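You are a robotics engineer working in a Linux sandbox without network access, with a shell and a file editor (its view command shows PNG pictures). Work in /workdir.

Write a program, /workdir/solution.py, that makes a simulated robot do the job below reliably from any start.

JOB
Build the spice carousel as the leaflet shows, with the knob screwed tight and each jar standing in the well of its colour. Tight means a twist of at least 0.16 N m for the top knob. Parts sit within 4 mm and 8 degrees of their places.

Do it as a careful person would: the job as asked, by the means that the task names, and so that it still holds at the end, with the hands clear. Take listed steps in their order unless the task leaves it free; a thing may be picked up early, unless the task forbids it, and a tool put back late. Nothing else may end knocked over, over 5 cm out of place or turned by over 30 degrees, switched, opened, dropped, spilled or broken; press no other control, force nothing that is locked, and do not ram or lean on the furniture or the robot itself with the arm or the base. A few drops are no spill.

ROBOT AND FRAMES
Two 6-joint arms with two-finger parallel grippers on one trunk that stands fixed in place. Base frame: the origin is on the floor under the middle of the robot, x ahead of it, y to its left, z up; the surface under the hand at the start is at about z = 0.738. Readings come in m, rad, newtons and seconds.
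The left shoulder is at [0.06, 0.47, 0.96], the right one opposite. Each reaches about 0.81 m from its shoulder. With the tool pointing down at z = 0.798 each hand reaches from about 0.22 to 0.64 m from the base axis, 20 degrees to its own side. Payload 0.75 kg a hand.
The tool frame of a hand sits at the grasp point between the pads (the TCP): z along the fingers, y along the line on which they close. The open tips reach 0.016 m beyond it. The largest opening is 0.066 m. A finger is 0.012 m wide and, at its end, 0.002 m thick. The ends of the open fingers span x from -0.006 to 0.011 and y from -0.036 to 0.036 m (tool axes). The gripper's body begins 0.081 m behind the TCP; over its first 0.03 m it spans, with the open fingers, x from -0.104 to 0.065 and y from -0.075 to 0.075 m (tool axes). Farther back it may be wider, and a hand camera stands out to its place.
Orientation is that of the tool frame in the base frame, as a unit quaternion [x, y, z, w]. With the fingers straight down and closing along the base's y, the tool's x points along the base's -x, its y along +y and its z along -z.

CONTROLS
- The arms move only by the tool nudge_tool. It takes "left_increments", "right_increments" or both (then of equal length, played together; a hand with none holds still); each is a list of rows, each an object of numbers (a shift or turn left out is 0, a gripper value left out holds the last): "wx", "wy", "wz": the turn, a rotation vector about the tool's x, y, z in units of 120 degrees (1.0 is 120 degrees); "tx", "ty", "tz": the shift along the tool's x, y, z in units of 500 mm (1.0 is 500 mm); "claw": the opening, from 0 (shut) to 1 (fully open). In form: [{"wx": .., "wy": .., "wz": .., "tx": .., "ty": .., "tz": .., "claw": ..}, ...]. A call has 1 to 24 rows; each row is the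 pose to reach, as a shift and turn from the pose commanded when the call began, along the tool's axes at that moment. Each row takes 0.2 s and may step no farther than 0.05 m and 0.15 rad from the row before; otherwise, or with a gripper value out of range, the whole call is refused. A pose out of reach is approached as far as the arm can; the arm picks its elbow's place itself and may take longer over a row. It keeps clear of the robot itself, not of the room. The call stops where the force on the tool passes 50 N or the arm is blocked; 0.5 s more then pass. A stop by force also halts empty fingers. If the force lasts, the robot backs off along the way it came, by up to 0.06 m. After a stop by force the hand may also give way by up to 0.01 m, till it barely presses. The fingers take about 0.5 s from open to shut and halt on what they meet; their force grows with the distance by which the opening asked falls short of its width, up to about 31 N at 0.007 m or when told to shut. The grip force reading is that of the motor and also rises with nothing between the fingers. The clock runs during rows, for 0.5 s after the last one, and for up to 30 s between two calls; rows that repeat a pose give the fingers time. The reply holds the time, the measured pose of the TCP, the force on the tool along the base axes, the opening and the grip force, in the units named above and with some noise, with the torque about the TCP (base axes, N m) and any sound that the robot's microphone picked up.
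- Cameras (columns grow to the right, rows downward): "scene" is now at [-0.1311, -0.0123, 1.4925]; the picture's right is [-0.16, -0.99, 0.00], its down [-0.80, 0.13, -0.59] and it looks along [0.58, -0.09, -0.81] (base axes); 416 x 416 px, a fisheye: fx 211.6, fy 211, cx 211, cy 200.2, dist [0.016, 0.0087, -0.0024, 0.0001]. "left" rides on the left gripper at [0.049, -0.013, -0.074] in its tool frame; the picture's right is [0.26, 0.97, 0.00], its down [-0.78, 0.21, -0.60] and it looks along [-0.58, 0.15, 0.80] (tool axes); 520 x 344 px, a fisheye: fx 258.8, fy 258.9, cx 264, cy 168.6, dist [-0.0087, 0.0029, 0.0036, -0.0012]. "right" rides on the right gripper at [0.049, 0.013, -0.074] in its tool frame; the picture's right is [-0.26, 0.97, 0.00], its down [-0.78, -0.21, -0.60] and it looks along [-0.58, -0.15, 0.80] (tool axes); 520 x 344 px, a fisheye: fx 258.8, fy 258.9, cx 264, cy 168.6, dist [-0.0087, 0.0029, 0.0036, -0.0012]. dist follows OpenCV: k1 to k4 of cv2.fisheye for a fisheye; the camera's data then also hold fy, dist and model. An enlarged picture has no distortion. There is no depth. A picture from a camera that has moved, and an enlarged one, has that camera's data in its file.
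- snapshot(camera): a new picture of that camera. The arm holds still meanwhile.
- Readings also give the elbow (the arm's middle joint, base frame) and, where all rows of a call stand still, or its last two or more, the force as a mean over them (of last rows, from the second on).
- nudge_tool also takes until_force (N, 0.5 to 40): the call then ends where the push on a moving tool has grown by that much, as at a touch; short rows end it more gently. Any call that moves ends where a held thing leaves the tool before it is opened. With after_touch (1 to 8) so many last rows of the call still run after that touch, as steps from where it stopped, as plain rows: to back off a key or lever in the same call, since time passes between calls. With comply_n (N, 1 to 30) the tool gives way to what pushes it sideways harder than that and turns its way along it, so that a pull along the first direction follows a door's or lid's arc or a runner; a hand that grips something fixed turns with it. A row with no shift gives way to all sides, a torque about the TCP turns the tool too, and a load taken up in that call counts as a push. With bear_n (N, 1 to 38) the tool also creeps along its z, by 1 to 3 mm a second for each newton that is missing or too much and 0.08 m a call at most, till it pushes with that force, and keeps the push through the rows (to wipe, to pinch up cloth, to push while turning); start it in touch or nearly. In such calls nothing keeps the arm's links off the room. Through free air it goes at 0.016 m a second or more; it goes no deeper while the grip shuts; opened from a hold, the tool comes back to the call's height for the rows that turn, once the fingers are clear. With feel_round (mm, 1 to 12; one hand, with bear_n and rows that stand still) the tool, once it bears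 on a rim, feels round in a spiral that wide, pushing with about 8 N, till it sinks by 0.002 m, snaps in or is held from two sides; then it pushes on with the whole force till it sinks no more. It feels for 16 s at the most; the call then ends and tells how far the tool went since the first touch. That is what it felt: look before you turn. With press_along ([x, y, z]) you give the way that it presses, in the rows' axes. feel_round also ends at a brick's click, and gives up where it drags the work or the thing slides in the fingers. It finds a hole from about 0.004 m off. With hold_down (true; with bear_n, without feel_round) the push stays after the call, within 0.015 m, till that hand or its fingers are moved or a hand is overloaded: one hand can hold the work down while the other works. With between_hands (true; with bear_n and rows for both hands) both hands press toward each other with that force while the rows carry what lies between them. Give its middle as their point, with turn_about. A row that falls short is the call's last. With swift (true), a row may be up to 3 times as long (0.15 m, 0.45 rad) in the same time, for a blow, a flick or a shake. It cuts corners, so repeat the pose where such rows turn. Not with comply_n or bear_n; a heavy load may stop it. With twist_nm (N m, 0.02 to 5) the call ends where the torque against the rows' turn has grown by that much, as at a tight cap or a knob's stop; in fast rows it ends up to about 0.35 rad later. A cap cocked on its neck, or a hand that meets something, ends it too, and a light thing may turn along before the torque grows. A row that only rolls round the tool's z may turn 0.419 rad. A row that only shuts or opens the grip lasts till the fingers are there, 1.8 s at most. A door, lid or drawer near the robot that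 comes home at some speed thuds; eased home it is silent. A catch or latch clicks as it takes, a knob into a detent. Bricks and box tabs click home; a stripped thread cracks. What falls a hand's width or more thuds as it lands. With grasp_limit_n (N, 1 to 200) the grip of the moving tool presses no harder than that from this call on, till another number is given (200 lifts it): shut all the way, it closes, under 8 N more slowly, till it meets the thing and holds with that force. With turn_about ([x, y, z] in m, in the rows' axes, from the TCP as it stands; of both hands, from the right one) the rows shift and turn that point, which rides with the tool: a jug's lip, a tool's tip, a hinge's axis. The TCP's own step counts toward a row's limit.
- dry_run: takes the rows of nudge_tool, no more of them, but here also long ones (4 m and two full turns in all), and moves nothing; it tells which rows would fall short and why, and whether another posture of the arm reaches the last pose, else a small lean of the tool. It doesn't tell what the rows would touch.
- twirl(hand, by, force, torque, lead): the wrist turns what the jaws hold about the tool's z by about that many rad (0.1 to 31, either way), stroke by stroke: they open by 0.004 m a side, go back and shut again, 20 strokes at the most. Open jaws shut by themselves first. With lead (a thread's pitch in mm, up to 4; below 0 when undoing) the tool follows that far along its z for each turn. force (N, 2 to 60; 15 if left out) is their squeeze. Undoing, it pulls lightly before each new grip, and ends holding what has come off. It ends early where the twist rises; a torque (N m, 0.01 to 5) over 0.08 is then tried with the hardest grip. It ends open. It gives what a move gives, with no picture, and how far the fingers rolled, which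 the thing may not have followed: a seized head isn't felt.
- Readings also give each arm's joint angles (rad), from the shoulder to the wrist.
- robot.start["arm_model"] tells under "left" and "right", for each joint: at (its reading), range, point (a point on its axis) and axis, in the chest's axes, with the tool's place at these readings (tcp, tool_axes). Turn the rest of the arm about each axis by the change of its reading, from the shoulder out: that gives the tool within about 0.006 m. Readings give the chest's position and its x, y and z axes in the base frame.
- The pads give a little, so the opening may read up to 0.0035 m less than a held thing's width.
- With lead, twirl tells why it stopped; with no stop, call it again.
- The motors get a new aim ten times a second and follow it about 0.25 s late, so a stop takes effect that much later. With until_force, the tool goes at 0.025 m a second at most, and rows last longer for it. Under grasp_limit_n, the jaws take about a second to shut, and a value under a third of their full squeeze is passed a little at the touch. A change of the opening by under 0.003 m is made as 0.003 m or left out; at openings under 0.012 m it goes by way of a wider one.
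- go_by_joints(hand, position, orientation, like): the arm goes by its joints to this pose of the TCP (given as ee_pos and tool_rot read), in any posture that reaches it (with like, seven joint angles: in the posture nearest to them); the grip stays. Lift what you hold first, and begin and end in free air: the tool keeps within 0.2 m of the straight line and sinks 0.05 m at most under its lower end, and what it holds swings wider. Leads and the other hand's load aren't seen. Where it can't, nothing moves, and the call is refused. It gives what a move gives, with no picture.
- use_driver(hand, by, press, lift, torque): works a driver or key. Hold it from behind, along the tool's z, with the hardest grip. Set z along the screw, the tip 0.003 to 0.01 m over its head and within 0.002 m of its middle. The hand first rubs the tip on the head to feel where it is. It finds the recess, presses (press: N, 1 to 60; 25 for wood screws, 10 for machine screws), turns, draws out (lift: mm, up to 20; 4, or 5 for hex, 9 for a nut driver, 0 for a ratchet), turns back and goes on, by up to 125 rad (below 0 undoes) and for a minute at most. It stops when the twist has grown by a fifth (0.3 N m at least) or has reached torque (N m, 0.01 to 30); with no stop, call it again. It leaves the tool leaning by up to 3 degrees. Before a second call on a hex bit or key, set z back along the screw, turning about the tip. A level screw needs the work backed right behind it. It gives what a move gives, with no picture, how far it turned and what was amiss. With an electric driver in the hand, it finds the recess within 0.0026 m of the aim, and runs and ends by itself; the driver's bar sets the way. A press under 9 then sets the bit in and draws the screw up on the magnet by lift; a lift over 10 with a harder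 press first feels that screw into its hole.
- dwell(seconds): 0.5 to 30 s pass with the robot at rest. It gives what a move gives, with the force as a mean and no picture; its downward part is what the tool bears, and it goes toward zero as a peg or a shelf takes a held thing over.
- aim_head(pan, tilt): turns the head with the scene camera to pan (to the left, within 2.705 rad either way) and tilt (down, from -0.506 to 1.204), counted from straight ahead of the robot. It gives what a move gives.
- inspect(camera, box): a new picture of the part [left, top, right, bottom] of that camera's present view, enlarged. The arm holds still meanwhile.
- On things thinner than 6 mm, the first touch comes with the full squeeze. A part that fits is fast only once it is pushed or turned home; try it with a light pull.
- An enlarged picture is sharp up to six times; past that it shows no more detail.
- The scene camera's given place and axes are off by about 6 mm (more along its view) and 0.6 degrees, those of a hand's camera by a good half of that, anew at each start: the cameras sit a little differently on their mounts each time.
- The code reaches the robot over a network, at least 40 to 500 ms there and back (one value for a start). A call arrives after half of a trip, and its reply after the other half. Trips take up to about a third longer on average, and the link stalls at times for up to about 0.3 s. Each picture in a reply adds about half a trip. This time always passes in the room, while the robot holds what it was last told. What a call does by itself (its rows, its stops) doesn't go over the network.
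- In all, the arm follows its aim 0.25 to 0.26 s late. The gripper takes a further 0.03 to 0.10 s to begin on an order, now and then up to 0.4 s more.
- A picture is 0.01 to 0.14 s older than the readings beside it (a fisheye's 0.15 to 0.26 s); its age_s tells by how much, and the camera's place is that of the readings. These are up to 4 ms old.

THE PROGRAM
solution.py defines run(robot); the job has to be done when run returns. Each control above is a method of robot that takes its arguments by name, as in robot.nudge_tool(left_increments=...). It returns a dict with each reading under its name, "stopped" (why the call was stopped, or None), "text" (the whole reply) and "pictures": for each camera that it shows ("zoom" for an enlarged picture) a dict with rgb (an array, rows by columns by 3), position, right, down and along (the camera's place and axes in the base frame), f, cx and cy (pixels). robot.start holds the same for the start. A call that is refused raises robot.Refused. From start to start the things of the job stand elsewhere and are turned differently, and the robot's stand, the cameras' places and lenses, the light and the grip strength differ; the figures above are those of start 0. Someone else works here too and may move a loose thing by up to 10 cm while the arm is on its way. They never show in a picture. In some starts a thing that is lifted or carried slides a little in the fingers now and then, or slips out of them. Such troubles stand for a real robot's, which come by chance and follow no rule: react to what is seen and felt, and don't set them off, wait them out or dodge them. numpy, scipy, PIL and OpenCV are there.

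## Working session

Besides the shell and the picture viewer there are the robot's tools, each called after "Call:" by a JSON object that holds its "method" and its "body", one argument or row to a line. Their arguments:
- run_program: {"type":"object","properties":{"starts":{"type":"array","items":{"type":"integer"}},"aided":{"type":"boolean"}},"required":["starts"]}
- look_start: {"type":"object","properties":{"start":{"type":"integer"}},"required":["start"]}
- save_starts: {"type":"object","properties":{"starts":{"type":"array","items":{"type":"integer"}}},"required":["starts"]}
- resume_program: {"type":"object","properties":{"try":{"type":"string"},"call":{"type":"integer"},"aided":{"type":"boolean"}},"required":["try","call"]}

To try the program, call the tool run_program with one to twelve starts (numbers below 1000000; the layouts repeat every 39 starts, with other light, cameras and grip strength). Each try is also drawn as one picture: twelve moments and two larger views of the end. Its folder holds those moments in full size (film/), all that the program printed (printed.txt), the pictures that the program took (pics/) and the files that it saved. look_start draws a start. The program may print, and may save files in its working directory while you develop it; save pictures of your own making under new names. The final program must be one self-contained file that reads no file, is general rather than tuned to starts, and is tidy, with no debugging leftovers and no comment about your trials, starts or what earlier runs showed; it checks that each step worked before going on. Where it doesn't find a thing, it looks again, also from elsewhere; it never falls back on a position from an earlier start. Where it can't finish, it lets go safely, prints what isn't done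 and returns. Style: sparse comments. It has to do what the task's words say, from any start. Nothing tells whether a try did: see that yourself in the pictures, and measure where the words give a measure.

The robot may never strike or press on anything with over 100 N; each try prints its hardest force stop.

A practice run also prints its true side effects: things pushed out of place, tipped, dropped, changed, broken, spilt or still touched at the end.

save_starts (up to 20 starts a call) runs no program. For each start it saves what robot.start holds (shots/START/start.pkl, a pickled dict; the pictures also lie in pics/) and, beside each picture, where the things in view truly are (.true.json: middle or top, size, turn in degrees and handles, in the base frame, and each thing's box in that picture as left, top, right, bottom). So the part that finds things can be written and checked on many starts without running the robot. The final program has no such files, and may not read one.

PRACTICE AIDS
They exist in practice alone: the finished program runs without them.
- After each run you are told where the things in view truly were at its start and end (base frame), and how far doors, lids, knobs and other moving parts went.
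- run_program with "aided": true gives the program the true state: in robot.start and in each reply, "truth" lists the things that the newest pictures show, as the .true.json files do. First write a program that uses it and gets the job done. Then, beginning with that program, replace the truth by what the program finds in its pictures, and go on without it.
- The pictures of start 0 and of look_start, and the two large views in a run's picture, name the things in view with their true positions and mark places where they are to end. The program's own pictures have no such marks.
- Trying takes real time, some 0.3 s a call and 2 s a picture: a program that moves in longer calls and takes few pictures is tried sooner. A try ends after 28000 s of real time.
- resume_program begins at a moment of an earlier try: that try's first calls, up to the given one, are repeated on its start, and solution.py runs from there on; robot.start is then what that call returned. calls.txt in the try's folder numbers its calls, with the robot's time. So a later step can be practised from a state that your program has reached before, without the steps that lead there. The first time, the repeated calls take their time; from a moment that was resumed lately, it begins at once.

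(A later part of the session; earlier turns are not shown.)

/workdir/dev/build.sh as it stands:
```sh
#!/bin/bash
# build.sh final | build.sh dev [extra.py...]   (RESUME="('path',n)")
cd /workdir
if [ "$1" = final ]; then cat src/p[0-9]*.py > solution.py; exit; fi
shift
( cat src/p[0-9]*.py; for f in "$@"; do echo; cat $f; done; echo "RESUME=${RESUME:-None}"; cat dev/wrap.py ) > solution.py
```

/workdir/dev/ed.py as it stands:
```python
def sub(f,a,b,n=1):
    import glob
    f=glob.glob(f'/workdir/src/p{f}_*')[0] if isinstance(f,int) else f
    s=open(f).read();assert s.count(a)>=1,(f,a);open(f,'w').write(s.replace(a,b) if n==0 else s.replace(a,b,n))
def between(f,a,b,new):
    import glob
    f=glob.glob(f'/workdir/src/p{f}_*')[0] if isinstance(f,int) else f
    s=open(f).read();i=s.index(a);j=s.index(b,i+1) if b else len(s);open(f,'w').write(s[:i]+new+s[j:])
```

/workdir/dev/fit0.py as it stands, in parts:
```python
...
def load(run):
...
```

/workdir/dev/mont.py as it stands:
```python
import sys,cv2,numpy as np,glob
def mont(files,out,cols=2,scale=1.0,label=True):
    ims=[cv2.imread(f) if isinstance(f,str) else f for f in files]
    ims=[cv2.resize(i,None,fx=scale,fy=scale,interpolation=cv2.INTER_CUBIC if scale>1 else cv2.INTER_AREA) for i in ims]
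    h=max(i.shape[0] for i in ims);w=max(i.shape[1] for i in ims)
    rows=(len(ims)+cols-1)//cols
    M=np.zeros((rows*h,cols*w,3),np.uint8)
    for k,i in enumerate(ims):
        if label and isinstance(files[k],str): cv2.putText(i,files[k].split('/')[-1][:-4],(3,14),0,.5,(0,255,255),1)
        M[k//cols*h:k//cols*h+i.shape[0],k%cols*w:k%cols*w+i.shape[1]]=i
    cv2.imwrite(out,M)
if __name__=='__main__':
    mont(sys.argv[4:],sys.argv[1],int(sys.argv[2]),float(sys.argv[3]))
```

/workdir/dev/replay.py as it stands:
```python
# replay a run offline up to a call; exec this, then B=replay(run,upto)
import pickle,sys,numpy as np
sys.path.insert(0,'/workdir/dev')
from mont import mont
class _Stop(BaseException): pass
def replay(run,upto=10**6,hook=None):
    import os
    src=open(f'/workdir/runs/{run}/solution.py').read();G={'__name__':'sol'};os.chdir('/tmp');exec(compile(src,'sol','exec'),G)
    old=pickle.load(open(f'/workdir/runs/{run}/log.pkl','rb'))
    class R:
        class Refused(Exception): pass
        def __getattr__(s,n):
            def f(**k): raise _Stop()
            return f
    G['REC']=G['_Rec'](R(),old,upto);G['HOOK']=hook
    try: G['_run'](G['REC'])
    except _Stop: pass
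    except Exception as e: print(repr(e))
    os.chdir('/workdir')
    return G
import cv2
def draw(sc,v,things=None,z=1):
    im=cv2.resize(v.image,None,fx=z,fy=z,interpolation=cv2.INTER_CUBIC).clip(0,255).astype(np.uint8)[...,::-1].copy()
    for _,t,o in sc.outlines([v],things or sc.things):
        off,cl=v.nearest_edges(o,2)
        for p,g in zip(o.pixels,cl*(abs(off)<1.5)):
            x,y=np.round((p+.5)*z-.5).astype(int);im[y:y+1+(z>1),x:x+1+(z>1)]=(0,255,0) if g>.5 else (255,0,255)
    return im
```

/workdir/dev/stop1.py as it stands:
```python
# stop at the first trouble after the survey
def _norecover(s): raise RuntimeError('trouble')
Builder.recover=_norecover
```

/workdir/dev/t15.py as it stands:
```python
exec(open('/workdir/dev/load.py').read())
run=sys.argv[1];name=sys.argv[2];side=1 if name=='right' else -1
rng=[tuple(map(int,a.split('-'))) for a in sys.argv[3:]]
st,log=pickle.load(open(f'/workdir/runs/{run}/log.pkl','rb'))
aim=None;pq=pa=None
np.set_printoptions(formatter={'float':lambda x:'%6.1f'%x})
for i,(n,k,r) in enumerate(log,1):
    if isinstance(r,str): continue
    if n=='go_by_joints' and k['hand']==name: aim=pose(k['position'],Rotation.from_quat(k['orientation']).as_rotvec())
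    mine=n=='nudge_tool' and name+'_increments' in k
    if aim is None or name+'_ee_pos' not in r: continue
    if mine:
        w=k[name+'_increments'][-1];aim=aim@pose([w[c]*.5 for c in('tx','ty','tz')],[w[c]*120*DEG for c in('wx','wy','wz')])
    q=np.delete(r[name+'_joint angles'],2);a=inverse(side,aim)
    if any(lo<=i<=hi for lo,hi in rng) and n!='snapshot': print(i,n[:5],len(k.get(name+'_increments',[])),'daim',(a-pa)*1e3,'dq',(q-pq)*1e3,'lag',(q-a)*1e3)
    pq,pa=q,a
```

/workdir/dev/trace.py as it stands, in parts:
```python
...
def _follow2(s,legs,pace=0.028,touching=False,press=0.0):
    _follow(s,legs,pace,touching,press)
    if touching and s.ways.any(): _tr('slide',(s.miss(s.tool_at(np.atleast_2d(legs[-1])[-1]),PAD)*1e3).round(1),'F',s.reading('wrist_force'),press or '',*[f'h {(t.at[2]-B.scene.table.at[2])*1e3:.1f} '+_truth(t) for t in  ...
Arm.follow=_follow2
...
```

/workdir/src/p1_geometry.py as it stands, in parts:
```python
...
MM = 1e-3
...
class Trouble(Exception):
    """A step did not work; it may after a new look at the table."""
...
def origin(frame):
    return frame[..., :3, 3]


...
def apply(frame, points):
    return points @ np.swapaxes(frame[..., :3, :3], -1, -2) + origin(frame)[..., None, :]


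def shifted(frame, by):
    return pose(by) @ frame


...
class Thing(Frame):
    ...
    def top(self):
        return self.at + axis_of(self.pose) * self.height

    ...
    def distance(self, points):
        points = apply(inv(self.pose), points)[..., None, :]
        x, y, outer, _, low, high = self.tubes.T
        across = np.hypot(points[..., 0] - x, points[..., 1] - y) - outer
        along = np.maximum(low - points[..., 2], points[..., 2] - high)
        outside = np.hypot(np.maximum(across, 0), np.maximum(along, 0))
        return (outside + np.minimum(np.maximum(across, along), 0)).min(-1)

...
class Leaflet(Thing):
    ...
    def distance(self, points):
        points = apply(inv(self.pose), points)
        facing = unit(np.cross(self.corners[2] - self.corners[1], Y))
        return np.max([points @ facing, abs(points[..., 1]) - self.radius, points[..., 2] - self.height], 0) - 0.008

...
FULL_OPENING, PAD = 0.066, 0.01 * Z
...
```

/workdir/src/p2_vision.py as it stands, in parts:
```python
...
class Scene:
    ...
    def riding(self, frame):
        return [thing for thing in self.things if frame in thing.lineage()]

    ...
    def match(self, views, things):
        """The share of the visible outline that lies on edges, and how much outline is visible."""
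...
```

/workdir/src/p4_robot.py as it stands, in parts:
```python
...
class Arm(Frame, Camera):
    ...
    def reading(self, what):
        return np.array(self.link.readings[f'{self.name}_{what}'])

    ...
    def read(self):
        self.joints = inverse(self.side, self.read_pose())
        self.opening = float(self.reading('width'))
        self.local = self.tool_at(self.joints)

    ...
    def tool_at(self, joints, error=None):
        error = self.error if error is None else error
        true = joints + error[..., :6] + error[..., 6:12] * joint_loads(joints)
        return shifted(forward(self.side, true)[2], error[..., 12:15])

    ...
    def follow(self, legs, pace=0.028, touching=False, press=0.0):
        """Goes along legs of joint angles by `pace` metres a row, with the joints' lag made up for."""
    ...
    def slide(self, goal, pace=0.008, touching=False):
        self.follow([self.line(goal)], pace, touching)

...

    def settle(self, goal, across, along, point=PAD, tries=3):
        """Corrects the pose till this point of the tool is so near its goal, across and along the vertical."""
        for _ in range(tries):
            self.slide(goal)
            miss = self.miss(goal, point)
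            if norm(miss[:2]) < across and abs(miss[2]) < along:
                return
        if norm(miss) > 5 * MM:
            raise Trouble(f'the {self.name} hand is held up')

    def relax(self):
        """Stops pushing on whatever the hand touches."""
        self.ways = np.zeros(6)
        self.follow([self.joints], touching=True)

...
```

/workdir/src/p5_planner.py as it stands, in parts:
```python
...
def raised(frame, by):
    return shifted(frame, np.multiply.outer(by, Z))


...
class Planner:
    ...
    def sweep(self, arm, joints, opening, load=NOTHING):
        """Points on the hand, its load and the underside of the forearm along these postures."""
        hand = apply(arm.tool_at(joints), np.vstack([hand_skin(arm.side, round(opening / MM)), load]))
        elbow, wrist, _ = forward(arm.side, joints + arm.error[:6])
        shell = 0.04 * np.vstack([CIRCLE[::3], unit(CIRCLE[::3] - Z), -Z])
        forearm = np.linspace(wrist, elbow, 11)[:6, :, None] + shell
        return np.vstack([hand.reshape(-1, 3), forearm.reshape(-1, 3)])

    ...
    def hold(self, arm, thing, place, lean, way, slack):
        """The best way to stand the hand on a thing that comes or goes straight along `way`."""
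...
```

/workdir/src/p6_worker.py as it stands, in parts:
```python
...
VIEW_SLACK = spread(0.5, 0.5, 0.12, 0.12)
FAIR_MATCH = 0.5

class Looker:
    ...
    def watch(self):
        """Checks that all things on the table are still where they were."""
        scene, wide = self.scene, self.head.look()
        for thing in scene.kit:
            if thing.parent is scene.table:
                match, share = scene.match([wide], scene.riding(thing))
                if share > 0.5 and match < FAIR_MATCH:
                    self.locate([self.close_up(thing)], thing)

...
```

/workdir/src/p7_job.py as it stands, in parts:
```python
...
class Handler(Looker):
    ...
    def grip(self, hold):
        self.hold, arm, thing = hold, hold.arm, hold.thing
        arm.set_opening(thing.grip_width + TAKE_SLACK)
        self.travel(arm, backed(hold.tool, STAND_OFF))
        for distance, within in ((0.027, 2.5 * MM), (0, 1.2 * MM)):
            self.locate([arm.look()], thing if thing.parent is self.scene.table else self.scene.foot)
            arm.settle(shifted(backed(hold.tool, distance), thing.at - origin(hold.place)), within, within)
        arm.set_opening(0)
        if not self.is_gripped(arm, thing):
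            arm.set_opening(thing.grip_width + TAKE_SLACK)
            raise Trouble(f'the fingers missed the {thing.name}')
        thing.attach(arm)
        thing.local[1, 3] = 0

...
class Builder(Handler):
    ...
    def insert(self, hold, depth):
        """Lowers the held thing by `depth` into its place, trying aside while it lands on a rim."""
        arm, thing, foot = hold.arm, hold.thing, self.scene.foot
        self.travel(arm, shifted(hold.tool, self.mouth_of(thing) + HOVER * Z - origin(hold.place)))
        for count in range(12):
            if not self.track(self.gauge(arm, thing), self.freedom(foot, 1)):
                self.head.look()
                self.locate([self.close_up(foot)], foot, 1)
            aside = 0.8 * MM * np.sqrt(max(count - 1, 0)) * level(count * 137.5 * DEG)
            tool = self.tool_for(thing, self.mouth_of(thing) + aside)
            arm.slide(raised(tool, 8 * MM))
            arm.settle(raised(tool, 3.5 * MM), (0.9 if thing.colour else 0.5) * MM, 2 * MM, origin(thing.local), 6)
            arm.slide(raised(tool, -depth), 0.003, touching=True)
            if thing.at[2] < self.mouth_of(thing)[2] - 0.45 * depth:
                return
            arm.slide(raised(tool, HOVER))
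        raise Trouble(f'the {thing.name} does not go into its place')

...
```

```bash
cd /workdir && sed -n '/bring large/,$p' runs/029_start1/trace.txt | grep -v 'track s ok' | cut -c1-200 | awk 'NR<32 || NR>85'; echo; grep -c 'track s ok' runs/029_start*/trace.txt; tail -12 runs/029_start0/trace.txt | cut -c1-200
```

```text
353 bring large tray
353  grip large tray left lean 49 at [0.594, 0.414, 0.745] cost 0.7
364   track l ok m 0.73 sh 0.7 ; large tray [-0.7 1.6 0.] yaw 0.4 tilt 0.0 h 0.0 |T [-7.5 -0.6 1.2] 0
365   settle 1 [0.4 0.9 0.8]
367   track l ok m 0.66 sh 0.7 ; large tray [-0.2 0.6 0.] yaw 0.1 tilt 0.0 h 0.0 |T [-7.7 0. 1.2] 0
369   settle 2 [-0.1 -0. -0.1]
370   shut 0.0255 31.0
373  track l ok m 0.80 sh 0.5 ; large tray [0.7 -1.5 -0.5] yaw -0.0 tilt 0.2 h 23.0 |T [-7.1 -0.6 1.2] 1
373  insert large tray left lean 49 at [0.327, 0.004, 0.773] cost 1.5
379   track l ok m 0.76 sh 0.5 ; large tray [0.5 -0. -0.1] yaw -4.2 tilt 0.5 h 217.8 |T [-7.3 -1.4 2.] 0
379   track l LOST m 0.00 sh 0.0 ; foot [0. 0. 0.] yaw -0.0 tilt 0.0 h -0.0 |T [-7.5 -0.6 0.9] 0
388   settle 6 [0.6 0.4 0.5]
389   slide [0.8 1.2 -2.2] F [0.2 -1.9 2.3] h 197.4 |T [-7. -1.9 1.6] 1
389  work_down left large tray
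390   slide [-1.3 -0.4 -1.4] F [0.2 -1.1 2.4] h 180.8 |T [-6.8 -1.6 2.] 0
391   slide [-0.8 -0.6 -1.7] F [0.5 -0.9 1.8] h 164.5 |T [-7.3 -1.4 2.7] 1
392   slide [-1. -0.3 -1.] F [-0.4 -0.4 2.6] h 147.4 |T [-8. -1.7 1.6] 1
393   slide [-0.7 -0.5 -1.5] F [-0.3 -1.8 1.9] h 130.9 |T [-7.3 -1.5 2.1] 1
394   slide [-0.8 -0.2 -1.2] F [-0.4 0.4 2.2] h 114.1 |T [-8.3 -1.8 2.3] 0
395   slide [-0.9 -0.1 -1.2] F [0.2 -0.7 2.4] h 97.3 |T [-8.2 -1.8 1.5] 0
396   slide [-0.9 -0.2 -0.9] F [-0.9 -0.3 2.4] h 80.1 |T [-8.1 -1.8 1.4] 0
397   slide [-0.8 0.1 -1.9] F [0. 0.4 2.7] h 64.0 |T [-8.2 -2.1 2.2] 0
398   slide [-0.3 -0.3 -1.6] F [0.1 -2.2 2.1] h 47.6 |T [-7.7 -1.7 1.8] 1
399   slide [-0.1 -0.4 -0.5] F [-2.4 7.6 2.5] h 30.1 |T [-7.9 -1.6 1.4] 1
400   slide [-0.6 0.1 -3.7] F [-1.5 11.3 5.9] h 29.8 |T [-8.5 -2.1 2.] 1
401   slide [0.4 -1. -0.2] F [-0.8 7.9 7.2] 4.0 h 29.6 |T [-8.4 -2. 1.8] 0
403   track l ok m 0.76 sh 0.5 ; large tray [0.5 0.2 -0.] yaw -0.5 tilt 0.1 h 29.6 |T [-7.8 -1.8 1.8] 0
404   slide [0.1 -1. 0.5] F [0.1 4.1 11.9] 8.0 h 29.0 |T [-8.1 -1.9 1.2] 1
406   track l ok m 0.76 sh 0.5 ; large tray [-0.4 -0.1 0.2] yaw -0.4 tilt 0.5 h 29.2 |T [-8.4 -2. 1.4] 0
407   slide [0.6 -1. 0.4] F [-1.7 7.5 18.8] 12.0 h 28.1 |T [-7.6 -1.9 1.3] 0
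409   track l ok m 0.74 sh 0.5 ; large tray [-0.4 0. 0.9] yaw -2.7 tilt 0.2 h 29.0 |T [-7.9 -1.7 2.2] 0
554   settle 6 [0.2 0.4 1.]
555   slide [-0.7 0.1 -1.5] F [0.7 0.4 6.5] h 33.3 |T [-7.3 -0.8 1.3] 1
562  track l+s ok m 0.70 sh 8.5 ; foot [-0.9 0.3 -0.] yaw -0.0 tilt 0.0 h -0.0 |T [-8. -1. 0.9] 0 ; large tray [-0.9 0.3 -0.] yaw -0.9 tilt 0.0 h 29.2 |T [-8. -1. 2.4] 0 ; blue jar [1.2 0.3 0.3] yaw -
562 bring white jar
562  grip white jar right lean 14 at [0.558, -0.122, 0.745] cost 0.2
572   track r ok m 0.97 sh 1.0 ; white jar [1.2 0.7 0.] yaw -0.0 tilt 0.0 h 0.0 |T [-7.6 -0.5 0.9] 0
573   settle 1 [-1. 2.1 -1.1]
575   track r ok m 0.97 sh 1.0 ; white jar [0.3 -0.1 0.] yaw -0.0 tilt 0.0 h 0.0 |T [-7.3 -0.6 0.9] 0
577   settle 2 [-0.7 0.4 -0.4]
578   shut 0.0381 30.7
581  track r ok m 0.93 sh 0.9 ; white jar [-0.4 0. 1.3] yaw 0.0 tilt 0.1 h 26.1 |T [-7.7 -0.5 2.] 0
581  insert white jar right lean 14 at [0.284, 0.039, 0.779] cost 0.9
587   track r ok m 0.87 sh 0.9 ; white jar [0.7 0.5 -0.2] yaw -0.0 tilt 0.7 h 59.2 |T [-6.8 -0.8 1.1] 1
587   track r ok m 0.76 sh 1.9 ; foot [0.8 0.5 0.] yaw -0.0 tilt 0.0 h -0.0 |T [-7.1 -0.5 0.9] 0 ; large tray [0.8 0.5 0.] yaw 0.1 tilt 0.0 h 29.2 |T [-7.1 -0.5 2.4] 0
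594   TROUBLE the right hand is held up

runs/029_start0/trace.txt:118
runs/029_start1/trace.txt:131
440   track s ok m 0.92 sh 1.0 ; green jar [0. 0. 0.] yaw -0.0 tilt 0.0 h 0.0 |T [5.2 -2.8 -1.8] 0
441   track s ok m 0.97 sh 1.0 ; blue jar [-0. 0. 0.] yaw 0.0 tilt 0.0 h -0.0 |T [1.3 -1.7 -1.8] 0
442   track s ok m 0.96 sh 1.0 ; purple jar [0.1 -0. 0.] yaw 0.0 tilt 0.0 h 0.0 |T [1.8 -2.7 -1.8] 0
443   track s ok m 0.92 sh 1.0 ; black jar [0. -0. 0.] yaw 0.0 tilt 0.0 h -0.0 |T [3.8 -3.7 -1.8] 0
445   track l ok m 0.84 sh 1.0 ; red jar [0.4 -0.8 0.] yaw -0.0 tilt 0.0 h 0.0 |T [5.5 -1.9 -1.8] 0
446   settle 1 [0.4 0.6 -1.1]
448   track l ok m 0.92 sh 1.0 ; red jar [0.3 -0.3 0.] yaw -0.0 tilt 0.0 h 0.0 |T [5.8 -2.2 -1.8] 0
451   settle 3 [-0.5 -0.1 0.2]
452   shut 0.042 30.7
455  track l ok m 0.87 sh 0.9 ; red jar [-2.1 0.3 1.4] yaw 0.0 tilt 0.9 h 26.0 |T [4.1 -2.6 -0.9] 0
455  insert red jar left lean 14 at [0.29, -0.036, 0.774] cost 0.1
456   TROUBLE the left arm stopped: stopped in row 5 (left hand): the held thing left the tool; the commanded pose is now the measured one
```

View /workdir/runs/029_start1/film.png

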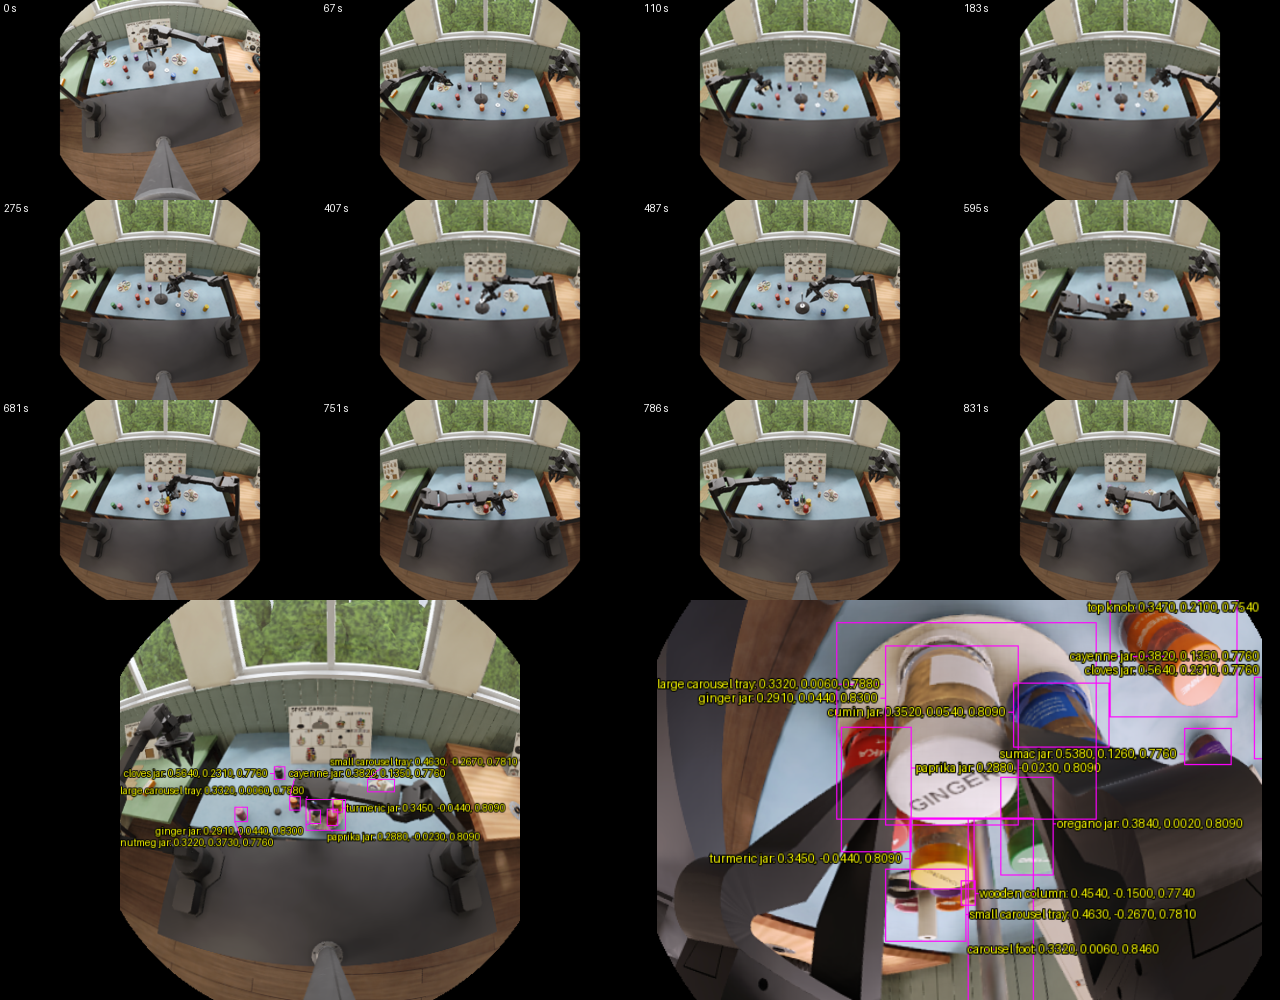

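```bash
cd /workdir && python3 dev/t15.py 029_start1 right 588-594 | cut -c1-180; cat > /tmp/r1.py <<'EOF'
exec(open('/workdir/dev/replay.py').read())
G=replay('029_start1',594)
globals().update({k:v for k,v in G.items() if k not in('__name__','draw')})
arm=B.arms[1];sc=B.scene
print('rod top in tool',apply(inv(arm.pose),sc.foot.top[None])*1e3,'joints',arm.joints,arm.reading('wrist_force'))
P=B.planner.sweep(arm,arm.joints[None],arm.opening)
for t in sc.riding(sc.foot):
    d=t.distance(P);print(t.name,d.min()*1e3,apply(inv(arm.pose),P[d.argmin()][None])*1e3)
w=B.head.wide
print([(t.name,round(sc.match([w],[t])[0],2)) for t in sc.things])
cv2.imwrite('/workdir/dev/m.png',draw(sc,w,z=4)[400:1100,200:1500])
EOF
python3 /tmp/r1.py 2>&1 | cut -c1-650; ls runs/029_start1/film
```

```text
588 nudge 2 daim [ -11.6   15.9  -20.6    8.5    5.3  -20.1] dq [ -11.0   12.0   -5.0    5.0    2.0  -10.0] lag [   2.7    6.8   11.2   -1.0    0.3    4.3]
589 nudge 2 daim [   4.9    4.0   22.9   -6.1  -19.4    8.8] dq [   0.0    7.0   10.0    0.0  -15.0    5.0] lag [  -2.3    9.9   -1.7    5.1    4.7    0.6]
590 nudge 2 daim [   1.1  -36.7    0.4   -0.2    8.1   -6.0] dq [   0.0   -2.0    2.0   -2.0    5.0   -5.0] lag [  -3.4   44.5   -0.2    3.4    1.6    1.6]
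591 nudge 2 daim [   1.2   -0.4  -15.9   -0.2   -8.4    6.3] dq [   0.0   -2.0  -12.0    0.0   -2.0    0.0] lag [  -4.5   42.9    3.7    3.6    8.0   -4.8]
592 nudge 2 daim [   1.1   -0.1   17.8   -0.1   -0.5    0.5] dq [   0.0    0.0    7.0   -1.0   -3.0    3.0] lag [  -5.6   42.9   -7.1    2.7    5.5   -2.2]
593 nudge 2 daim [   0.6   35.8    0.0    5.6    8.3   -0.1] dq [   2.0    7.0    5.0    1.0    8.0    0.0] lag [  -4.3   14.2   -2.2   -1.9    5.2   -2.2]
594 nudge 2 daim [   0.0  -37.3  -15.5    0.1   -8.2    0.0] dq [   2.0  -12.0  -10.0    4.0   -8.0    2.0] lag [  -2.3   39.4    3.4    2.0    5.4   -0.2]
Looking again, since the right hand is held up.
RuntimeError('trouble')
rod top in tool [[-73.7   -2.33 -71.42]] joints [ 1.24  0.94  0.75 -0.22  1.49  2.01] [ 6.7 18.6 -2.2]
foot 37.36373736170243 [[ -81.33   -0.   -108.  ]]
bearing 80.18693628400565 [[ -6. -19.  16.]]
large tray 55.34217324145159 [[  6.  -21.5  16. ]]
red jar 24.521751555511514 [[ -6.  -21.5  16. ]]
yellow jar 71.0998563710956 [[ -6.  -21.5  16. ]]
green jar 70.84915133046863 [[-6.  21.5 16. ]]
blue jar 22.618226413844607 [[-6.  21.5 16. ]]
[('foot', 0.0), ('bearing', 0.0), ('large tray', np.float64(0.69)), ('column', 0.0), ('small tray', 0.0), ('knob', np.float64(1.0)), ('red jar', np.float64(0.42)), ('yellow jar', 0.0), ('green jar', 0.0), ('blue jar', 0.0), ('white jar', 0.0), ('orange jar', 0.0), ('purple jar', 0.0), ('black jar', np.float64(0.5)), ('pink jar', np.float64(0.47)), ('leaflet', np.float64(0.98))]
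00_0s.png
01_67s.png
02_110s.png
03_183s.png
04_275s.png
05_407s.png
06_487s.png
07_595s.png
08_681s.png
09_751s.png
10_786s.png
11_831s.png
```

View /workdir/dev/m.png

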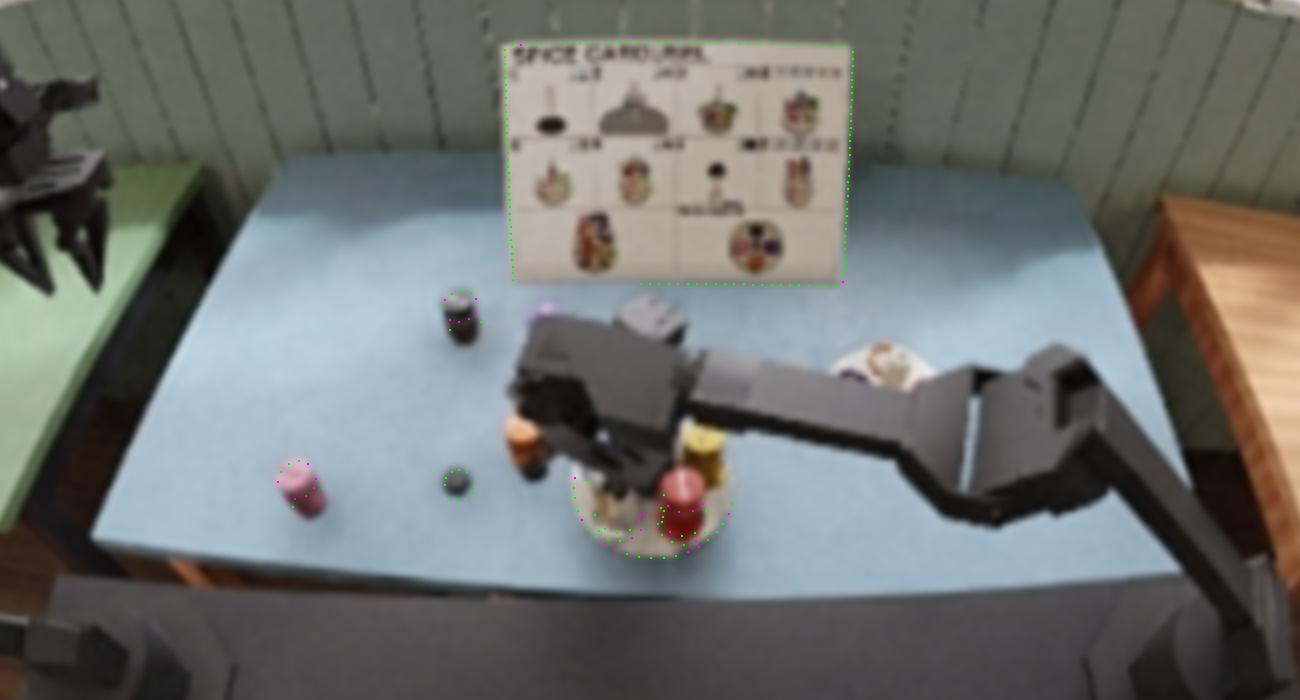

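```bash
cd /workdir && cat dev/t13.py | head -20; cat > /tmp/r1.py <<'EOF'
exec(open('/workdir/dev/replay.py').read())
for run in ('029_start1','029_start0'):
    A=[];Bs=[];seen=set();rng=np.random.default_rng(0)
    def hook(s,views,d):
        w=s.head.wide
        if id(w) in seen or len(seen)>25: return
        seen.add(id(w));hook.keep=getattr(hook,'keep',[])+[w];sc=s.scene
        for t in sc.kit:
            if t.parent is sc.table:
                m,sh=sc.match([w],sc.riding(t))
                if sh>.5:A.append((m,t.name))
                l=t.local.copy();a=rng.uniform(0,6.3);t.local[:2,3]+=.07*np.array([np.cos(a),np.sin(a)])
                m,sh=sc.match([w],sc.riding(t));t.local=l
                if sh>.5:Bs.append(m)
    replay(run,400,hook)
    print(np.percentile([a for a,_ in A],[0,2,5,10,25,50]).round(2),np.percentile(Bs,[50,75,90,95,99]).round(2),sorted(A)[:3])
EOF
python3 /tmp/r1.py 2>&1 | cut -c1-350
```

```text
exec(open('/workdir/dev/load.py').read())
runs=[os.path.basename(r) for r in sorted(glob.glob('../runs/01[01]_*'))]
for run in runs:
    cams,V,T=views_of(run);sc=Scene();F=Finder(sc);tiles=V[1:9];t0=time.time()
    F.find_foot([tiles[i] for i in(1,2,5,6)]);F.find_leaflet(V[:9]);lm=sc.match(V[:9],[sc.leaflet])[0] if sc.leaflet.parent else 0;F.find(tiles);t1=time.time()
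    views=list(tiles);ms=[]
    def joint():
        th=sc.things
        d={t:spread(20,yaw=3) for t in th};d.update({v:spread(.5,.5,.12,.12) for v in views[8:]});d[sc.table]=spread(0,10)
        sc.fit(views,th,d,(4,3,2,1.5),list({v.rig for v in views}),.05)
    for i,v in enumerate(V[9:]):
        v.recalibrate();sc.search([v],v,spread(12,12,4,4),sc.things);sc.fit([v],sc.things,{v:spread(20,20,5,5)},(6,4,3,2));ms.append(sc.match([v],sc.things)[0])
        if ms[-1]>.6: views.append(v)
        if i%6 in(2,5): joint()
    joint()
    d={t.name:t.at-origin(tpose(T[t.name])) for t in sc.kit if t.parent};m=np.median(list(d.values()),0)
    A=np.array([t.at for t in sc.kit if t.parent]);B=A-np.array(list(d.values()));M=cv2.estimateAffinePartial2D(A[:,:2]*1e3,B[:,:2]*1e3)[0]
    sl=np.array([np.r_[origin(v.local)/MM,turn_of(v.local)/DEG] for v in views[8:]])
    print(run[4:],round(t1-t0),round(time.time()-t1),'ds %.3f'%(sc.foot.scale-T['foot']['size'][2]/.2179),[t.name for t in sc.kit+[sc.leaflet] if not t.parent],[k for k in d if norm(d[k]-m)>.015],m*1e3,'sim %.4f'%norm(M[0,:2]),'res %.2f'%np.std(A[:,:2]*1e3@M[:,:2].T+M[:,2]-B[:,:2]*1e3),'min %.2f'%min(ms),sl.std(0),'worst %.2f %s'%min((sc.match(views,[t])[0],t.name) for t in sc.things),"leaf %.2f"%lm,flush=True)
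[0.27 0.32 0.34 0.38 0.49 0.57] [0.06 0.13 0.2  0.24 0.39] [(np.float64(0.2713750875301814), 'blue jar'), (np.float64(0.2858582905819746), 'purple jar'), (np.float64(0.29022229122639015), 'purple jar')]
[0.25 0.33 0.34 0.38 0.47 0.55] [0.1  0.18 0.23 0.28 0.34] [(np.float64(0.2532498588641027), 'purple jar'), (np.float64(0.290611094481164), 'black jar'), (np.float64(0.3006804662310058), 'black jar')]
```

```bash
cd /workdir && python3 - <<'EOF'
exec(open('/workdir/dev/ed.py').read())
between(4,"    def settle(self","    def relax(self",'''    def trim(self, point, shift):
        """Shifts a point of the tool a little sideways by the waist and the wrist, which stick least."""
        shares = np.array([0.4, 0, 0, 1, 1, 0])
        spots = apply(self.tool_at(self.joints + 1e-6 * np.eye(7, 6)), point[None])[:, 0, :2]
        slopes = (spots[:6] - spots[6]).T / 1e-6 * shares
        self.follow([self.joints + shares * np.linalg.solve(slopes.T @ slopes + 1e-3 * np.eye(6), shift[:2] @ slopes)])

    def settle(self, goal, across, along, point=PAD, tries=3):
        """Goes on till this point of the tool is so near its goal, across and along the vertical."""
        self.slide(goal)
        for _ in range(tries):
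            miss = self.miss(goal, point)
            if abs(miss[2]) > along or norm(miss[:2]) > 4 * MM:
                self.slide(goal)
            elif norm(miss[:2]) > across:
                self.trim(point, miss)
        if norm(self.miss(goal, point) * [1, 1, 0.5]) > 5 * MM:
            raise Trouble(f'the {self.name} hand is held up')

''')
sub(6,"if share > 0.5 and match < FAIR_MATCH:","if share > 0.5 and match < FAINT_MATCH:")
sub(6,"FAIR_MATCH = 0.5","FAIR_MATCH, FAINT_MATCH = 0.5, 0.35")
sub(7,"arm.settle(raised(tool, 3.5 * MM), (0.9 if thing.colour else 0.5) * MM, 2 * MM, origin(thing.local), 6)\n            arm.slide(raised(tool, -depth), 0.003, touching=True)",
"""arm.settle(raised(tool, 4 * MM), (0.9 if thing.colour else 0.5) * MM, 2.5 * MM, origin(thing.local), 6)
            arm.slide(shifted(arm.pose, arm.miss(raised(tool, -depth), origin(thing.local))), 0.003, touching=True)""")
sub(7,"arm.slide(raised(tool, 8 * MM))","arm.slide(raised(tool, 9 * MM))")
sub(7,"for distance, within in ((0.027, 2.5 * MM), (0, 1.2 * MM)):","for distance, across, along in ((0.027, 2.5 * MM, 4 * MM), (0, 1.2 * MM, MM + thing.height / 40)):")
sub(7,"origin(hold.place)), within, within)","origin(hold.place)), across, along)")
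EOF
dev/build.sh dev dev/trace.py dev/stop1.py
```

```text
(no output)
```

Call:
{"method": "run_program", "body": {
  "starts": [1],
  "aided": true
}}

```text
start 1: the program ran to its end; ended at 1098 s after 619 calls; force stops 0; side effects: carousel knob is still touched; picture: runs/030_start1/film.png
truly, at the start (base frame, m): carousel foot middle [0.429, 0.017, 0.846], turned -89.0 degrees; thrust bearing middle [0.356, -0.128, 0.749], turned -5.0 degrees; wooden column middle [0.454, -0.15, 0.774], turned 131.0 degrees; paprika jar middle [0.427, 0.228, 0.776], turned 166.0 degrees; turmeric jar middle [0.301, -0.367, 0.776], turned 144.0 degrees; oregano jar middle [0.332, 0.442, 0.776], turned -11.0 degrees; cumin jar middle [0.269, -0.161, 0.776], turned 26.0 degrees; ginger jar middle [0.566, -0.121, 0.776], turned 147.0 degrees; large carousel tray middle [0.601, 0.416, 0.76], turned -118.0 degrees; cayenne jar middle [0.315, 0.009, 0.776], turned -104.0 degrees; sumac jar middle [0.538, 0.126, 0.776], turned -13.0 degrees; cloves jar middle [0.564, 0.231, 0.776], turned 66.0 degrees; nutmeg jar middle [0.322, 0.373, 0.776], turned -107.0 degrees; small carousel tray middle [0.463, -0.267, 0.781], turned 83.0 degrees; top knob middle [0.347, 0.21, 0.754], turned -124.0 degrees; leaflet middle [0.746, -0.028, 0.877], turned -91.0 degrees
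truly, at the end (base frame, m): carousel foot middle [0.329, 0.012, 0.846], turned -102.0 degrees; wooden column middle [0.328, 0.011, 0.833], turned 114.0 degrees; paprika jar middle [0.285, -0.015, 0.809], turned -174.0 degrees; turmeric jar middle [0.341, -0.038, 0.809], turned 167.0 degrees; oregano jar middle [0.38, 0.009, 0.809], turned 8.0 degrees; ginger jar middle [0.289, 0.045, 0.809], turned 61.0 degrees; large carousel tray middle [0.329, 0.012, 0.789], turned -58.0 degrees; cayenne jar middle [0.383, 0.136, 0.776], turned -93.0 degrees; sumac jar middle [0.538, 0.126, 0.776], turned -13.0 degrees; cloves jar middle [0.564, 0.231, 0.776], turned 66.0 degrees; nutmeg jar middle [0.322, 0.373, 0.776], turned -107.0 degrees; small carousel tray middle [0.328, 0.011, 0.899], turned 102.0 degrees; top knob middle [0.329, 0.012, 0.951], turned 167.0 degrees; leaflet middle [0.746, -0.028, 0.877], turned -91.0 degrees
: [5.9, 0.5, 3.0]
right_mean force: [6.4, 0.5, 2.87]
right_torque: [0.03, -0.24, 0.03]
right_width: 0.0374
right_gripper_force: 0.2
right_joint angles: [0.005, -0.346, 0.0, 1.749, 0.002, 1.735, 0.0]
right_elbow: [0.0139, -0.4699, 1.2621]
chest position: [0.0001, -0.0, 0.96]
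chest axes: [[1.0, 0.0, 0.0], [0.0, 1.0, 0.0], [0.0, 0.0, 1.0]]
head pan, tilt: [0.0, 0.902]
fingers rolled: 5.777
strokes: 7
[6.5, 1.1, 2.7]
right_mean force: [6.15, 0.39, 2.91]
right_torque: [0.01, -0.22, 0.04]
right_width: 0.0374
right_gripper_force: 0.0
right_joint angles: [0.005, -0.346, 0.0, 1.749, 0.002, 1.735, 0.0]
right_elbow: [0.0139, -0.4699, 1.2621]
chest position: [0.0001, -0.0, 0.96]
chest axes: [[1.0, 0.0, 0.0], [0.0, 1.0, 0.0], [0.0, 0.0, 1.0]]
head pan, tilt: [0.0, 0.902]
fingers rolled: 0.052
strokes: 3
Looking again, since the left arm stopped: the arm has no room for the strokes.
[('build', 1662), ('_norecover', 1737)] RuntimeError('trouble')
calls 619 cpu 58
```

```bash
cd /workdir; sed -n '/bring column/,$p' runs/030_start1/trace.txt | grep -v 'track s ok' | cut -c1-170 | awk '!/slide/ || ++n%3==1'; python3 - <<'EOF'
import pickle,re
st,log=pickle.load(open('/workdir/runs/030_start1/log.pkl','rb'))
for i,(n,k,r) in enumerate(log,1):
    if i>=611:
        print(i,n,r['clock'],r['left_ee_pos'],r['left_joint angles'],r['left_wrist_force'],r['left_torque'],r['left_width'],{a:b for a,b in r.items() if not re.match('left|right|chest|head|clock|text|pictures|truth',a)},[l for l in r['text'].split('\n') if not re.match('left_|right|chest|head|clock|fingers r|strokes',l)],[(t['centre'],t['yaw'],t['tilt']) for t in r.get('truth',[]) if t['name']in('top knob','carousel foot')])
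EOF
```

```text
461 bring column
461  grip column right lean 27 at [0.446, -0.151, 0.745] cost 0.3
468   track r ok m 0.98 sh 1.0 ; column [-0.2 -0.3 0.] yaw 0.0 tilt 0.0 h 0.0 |T [-8.3 -1.4 -0.1] 0
469   settle 1 [-0.4 0.1 -0.6]
471   track r ok m 0.90 sh 1.0 ; column [0.3 0.2 0.] yaw 0.0 tilt 0.0 h 0.0 |T [-8. -1.2 -0.1] 0
473   settle 2 [-0.6 0.1 -1.4]
474   shut 0.0248 31.2
477  track r ok m 0.87 sh 0.9 ; column [-0.8 -0.5 0.8] yaw -0.0 tilt 1.8 h 25.2 |T [-8.6 -3.2 1.1] 0
477  insert column right lean 27 at [0.321, 0.01, 0.805] cost 1.0
482   track r ok m 0.81 sh 0.9 ; column [0. -0.1 0.6] yaw 0.0 tilt 2.0 h 215.1 |T [-8.1 -2.4 1.] 0
482   track r ok m 0.91 sh 0.9 ; foot [-1. -1.8 -0.] yaw 0.0 tilt 0.0 h -0.0 |T [-8.6 -3.1 0.6] 0 ; large tray [-1. -1.8 -0.] yaw -0.2 tilt 0.0 h 29.2 |T [-8.6 -2.1 2.] 0
490   settle 7 [-0. 0.7 -0.1]
491   slide [-1.7 0.5 -1.3] F [0.9 1.2 3.5] h 196.6 |T [-8. -2.5 1.5] 2
491  work_down right column
494   slide [-0.1 -0.9 -1.3] F [-0.9 -1.3 4.3] h 144.5 |T [-8.1 -3.5 1.4] 1
497   slide [0.4 0.1 -0.5] F [-0.1 -0.2 3.8] h 91.5 |T [-7.5 -3.6 1.3] 1
501   track r ok m 0.85 sh 0.6 ; column [0.3 0.2 0.5] yaw -0.0 tilt 2.2 h 61.1 |T [-7.4 -3.5 0.9] 1
502   slide [-0.5 -1.3 -4.5] F [-8. -13.7 5.6] h 62.5 |T [-8.6 -4.1 1.4] 2
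508   track r ok m 0.83 sh 0.6 ; column [3. 2.3 0.5] yaw 0.0 tilt 2.9 h 60.1 |T [-6.5 -2.7 1.] 0
515  track r+s ok m 0.68 sh 10.2 ; foot [-3.1 1.9 -0.] yaw 0.0 tilt 0.0 h -0.0 |T [-7.3 -0.9 0.6] 0 ; large tray [-3.1 1.9 -0.] yaw -0.1 tilt 0.0 h 29.2 |T [-7.3 -0.9 2.]
515 bring small tray
515  grip small tray right lean 14 at [0.455, -0.268, 0.745] cost 0.1
521   track r ok m 0.74 sh 0.7 ; small tray [-0.1 -0.6 0.] yaw -0.1 tilt 0.0 h 0.0 |T [-8.4 -1.2 0.3] 0
522   settle 1 [0.2 0.5 -0.5]
524   track r ok m 0.79 sh 0.7 ; small tray [-0.2 0.1 0.] yaw -0.0 tilt 0.0 h 0.0 |T [-8.6 -1.1 0.3] 0
527   settle 3 [-0.9 -0.5 0.9]
528   shut 0.0255 31.2
531  track r ok m 0.84 sh 0.6 ; small tray [0.5 0.2 0.5] yaw 0.0 tilt 0.4 h 23.8 |T [-8.6 -1.5 1.2] 1
531  insert small tray right lean 14 at [0.322, 0.011, 0.863] cost 0.8
537   track r ok m 0.82 sh 0.6 ; small tray [-0.2 -0. 0.] yaw -0.0 tilt 0.5 h 218.9 |T [-7.5 -1.9 0.2] 0
537   track r LOST m 0.00 sh 0.0 ; foot [0. 0. 0.] yaw 0.0 tilt 0.0 h -0.0 |T [-7.3 -0.9 0.6] 0 ; large tray [0. 0. 0.] yaw -0.0 tilt 0.0 h 29.2 |T [-7.3 -0.9 2.] 0
546   settle 6 [0.1 -0.5 0.3]
547   slide [-0.4 -1.4 -6.7] F [6.5 12. 5.7] h 202.0 |T [-7.7 -1.5 0.4] 1
550   track r ok m 0.80 sh 0.6 ; small tray [-0.1 -0.4 0.3] yaw 0.0 tilt 0.4 h 219.3 |T [-7.7 -1.2 0.6] 0
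550   track r LOST m 0.00 sh 0.0 ; foot [0. 0. 0.] yaw 0.0 tilt 0.0 h -0.0 |T [-7.5 -0.7 0.6] 0 ; large tray [0. 0. 0.] yaw 0.0 tilt 0.0 h 29.2 |T [-7.5 -0.7 2.] 0
560   settle 7 [0.1 -0.5 -2.3]
564   track r ok m 0.82 sh 0.6 ; small tray [0. -0. -0.3] yaw 0.1 tilt 0.0 h 217.3 |T [-7.9 -1.8 0.7] 0
564   track r LOST m 0.00 sh 0.0 ; foot [0. 0. 0.] yaw 0.0 tilt 0.0 h -0.0 |T [-7.5 -0.7 0.6] 0 ; large tray [0. 0. 0.] yaw 0.0 tilt 0.0 h 29.2 |T [-7.5 -0.7 2.] 0
574   settle 7 [-1. 0.1 -0.3]
575  work_down right small tray
576   slide [0.4 -0.9 2.3] F [0.8 1.4 3.5] h 178.7 |T [-7.6 -1.3 0.1] 1
579   slide [0.5 -0.3 -0.6] F [-1.2 -0.3 3.9] h 124.1 |T [-7.6 -0.9 0.5] 1
582   track r ok m 0.79 sh 0.6 ; small tray [-0.7 -0.8 0.3] yaw 0.3 tilt 0.5 h 118.8 |T [-7.3 -1.4 1.1] 1
589  track r+s ok m 0.75 sh 3.0 ; foot [-0.9 -0.9 -0.] yaw 0.0 tilt 0.0 h -0.0 |T [-7.1 -1.3 0.6] 0 ; large tray [-0.9 -0.9 -0.] yaw -0.3 tilt 0.0 h 29.2 |T [-8.1 -1.3 2.
589 bring knob
589  grip knob left lean 0 at [0.341, 0.21, 0.745] cost 0.2
596   track l ok m 0.96 sh 1.0 ; knob [0.3 -1.1 0.] yaw 0.0 tilt 0.0 h 0.0 |T [-5.9 -1.3 0.1] 0
597   settle 1 [-0.4 0.2 -1.1]
599   track l ok m 0.85 sh 1.0 ; knob [-0.3 0.1 0.] yaw 0.0 tilt 0.0 h 0.0 |T [-6.2 -1.2 0.1] 0
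600   settle 1 [-0.7 0.8 0.2]
601   shut 0.0301 30.8
604  track l ok m 0.75 sh 1.0 ; knob [1.2 -0.5 -2.3] yaw -0.0 tilt 3.9 h 22.8 |T [-4.7 -2.8 -2.1] 0
604  insert knob left lean 0 at [0.322, 0.011, 0.936] cost 1.2
609   track l ok m 0.74 sh 1.0 ; knob [-0.1 1.5 0.9] yaw -0.0 tilt 8.6 h 217.4 |T [-5. -2.8 -0.6] 0
609   track l ok m 0.81 sh 0.6 ; foot [0.4 -0.7 0.] yaw 0.0 tilt 0.0 h -0.0 |T [-6.7 -2. 0.6] 0 ; large tray [0.4 -0.7 0.] yaw -0.0 tilt 0.0 h 29.2 |T [-7.7 -2. 2.] 0 ; s
611   settle 1 [0.2 -0.2 1.7]
612  screw_down left knob
619   TROUBLE the left arm stopped: the arm has no room for the strokes
611 nudge_tool 937.6 [0.3257, 0.0099, 0.9742] [1.016, 0.518, 0.0, 1.119, 0.087, 1.347, -0.014] [7.3, -13.2, 1.1] [0.23, 0.05, -0.03] 0.0301 {'stopped': None} ["left joints allow a turn about the tool's z of: [2.967, -2.967]"] [([0.329, 0.012, 0.846], -93.0, 0), ([0.327, 0.013, 0.961], -148.0, 8)]
612 nudge_tool 939.0 [0.3272, 0.0096, 0.9674] [1.012, 0.522, 0.0, 1.136, 0.089, 1.323, -0.019] [-0.9, 1.5, 1.0] [0.27, -0.02, 0.0] 0.0301 {'stopped': None} ["left joints allow a turn about the tool's z of: [2.967, -2.967]"] [([0.329, 0.012, 0.846], -93.0, 0), ([0.329, 0.013, 0.954], -148.0, 8)]
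613 twirl 1000.9 [0.3259, 0.0093, 0.9667] [1.007, 0.524, 0.0, 1.136, 0.108, 1.326, -2.621] [1.7, -2.9, 2.0] [0.12, -0.05, 0.0] 0.0655 {'stopped': None, 'fingers rolled': 5.777, 'strokes': 7} [] [([0.326, 0.013, 0.846], -100.0, 0), ([0.326, 0.013, 0.952], -125.0, 0)]
614 dwell 1002.3 [0.3259, 0.0093, 0.9667] [1.007, 0.524, 0.0, 1.136, 0.108, 1.326, -2.621] [1.2, -1.6, 1.5] [0.09, -0.01, -0.06] 0.0655 {'stopped': None} [] [([0.326, 0.013, 0.846], -100.0, 0), ([0.326, 0.013, 0.952], -125.0, 0)]Traceback (most recent call last):
  File "<stdin>", line 5, in <module>
KeyError: 'clock'
```

```bash
cd /workdir && ls -l --time-style=full-iso solution.py runs/030_start1/ runs/029_start1/film.png runs/029_start0/film.png bak | cut -c30-; ls runs/030_start1/pics | wc -l; cat > dev/tw.py <<'EOF'
import pickle,re,sys
st,log=pickle.load(open(f'/workdir/runs/{sys.argv[1]}/log.pkl','rb'));h=sys.argv[2]
for i,(n,k,r) in enumerate(log,1):
    if i>=int(sys.argv[3]) and n in sys.argv[4:]:
        print(i,n,r['clock'],r[h+'_ee_pos'],r[h+'_joint angles'][-1],r[h+'_wrist_force'],r[h+'_torque'][2],r[h+'_width'],{a:b for a,b in r.items() if not re.match('left|right|chest|head|clock|text|pictures|truth',a)},[l for l in r['text'].split('\n') if not re.match('left|right|chest|head|clock|fingers r|strokes',l)],[(t['centre'],t['yaw'],t['tilt']) for t in r.get('truth',[]) if t['name']in('top knob','carousel foot')])
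EOF
python3 dev/tw.py 030_start1 left 611 twirl; cat > /tmp/r1.py <<'EOF'
exec(open('/workdir/dev/replay.py').read())
ims=[]
def hook(s,views,d):
    n=len(s.link.robot.log)
    if n in (599,604,609) and next(iter(d)).kind=='knob': ims.append(draw(s.scene,views[0],z=4)[250:900,650:1450])
G=replay('030_start1',615,hook)
ims.append(draw(G['B'].scene,G['B'].arms[0].wide,z=4)[250:900,650:1450])
cv2.imwrite('/workdir/dev/m.png',np.vstack([np.hstack(ims[:2]),np.hstack(ims[-2:])]))
EOF
time python3 /tmp/r1.py
```

```text
626 1970-01-01 00:00:00.000000000 +0000 runs/029_start0/film.png
030 1970-01-01 00:00:00.000000000 +0000 runs/029_start1/film.png
944 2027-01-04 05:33:50.581549700 +0000 solution.py



 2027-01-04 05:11:33.357020393 +0000 src_a



13159 1970-01-01 00:00:00.000000000 +0000 calls.txt
 4096 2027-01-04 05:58:15.917150726 +0000 film
78227 1970-01-01 00:00:00.000000000 +0000 film.png
09872 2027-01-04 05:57:11.013147988 +0000 log.pkl
20480 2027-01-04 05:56:13.899225825 +0000 pics
  963 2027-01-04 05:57:11.013147988 +0000 printed.txt
83944 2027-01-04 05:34:12.630831801 +0000 solution.py
22893 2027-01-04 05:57:10.953467794 +0000 trace.txt
406
613 twirl 1000.9 [0.3259, 0.0093, 0.9667] -2.621 [1.7, -2.9, 2.0] 0.0 0.0655 {'stopped': None, 'fingers rolled': 5.777, 'strokes': 7} [] [([0.326, 0.013, 0.846], -100.0, 0), ([0.326, 0.013, 0.952], -125.0, 0)]
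616 twirl 1066.8 [0.3246, 0.0075, 0.9588] -2.15 [-6.2, 9.3, -1.8] 0.06 0.0661 {'stopped': None, 'fingers rolled': 0.052, 'strokes': 3} [] [([0.326, 0.013, 0.846], -100.0, 0), ([0.326, 0.013, 0.952], -124.0, 0)]
619 twirl 1097.6 [0.3252, 0.0094, 0.9566] -3.06 [2.0, -2.6, -0.3] -0.07 0.0301 {'stopped': 'the arm has no room for the strokes', 'fingers rolled': 1.274, 'strokes': 4} ['stopped: the arm has no room for the strokes'] [([0.329, 0.012, 0.846], -102.0, 0), ([0.329, 0.012, 0.951], 167.0, 0)]
: [5.9, 0.5, 3.0]
right_mean force: [6.4, 0.5, 2.87]
right_torque: [0.03, -0.24, 0.03]
right_width: 0.0374
right_gripper_force: 0.2
right_joint angles: [0.005, -0.346, 0.0, 1.749, 0.002, 1.735, 0.0]
right_elbow: [0.0139, -0.4699, 1.2621]
chest position: [0.0001, -0.0, 0.96]
chest axes: [[1.0, 0.0, 0.0], [0.0, 1.0, 0.0], [0.0, 0.0, 1.0]]
head pan, tilt: [0.0, 0.902]
fingers rolled: 5.777
strokes: 7
real	0m59.292s
user	0m58.582s
sys	0m0.642s
```

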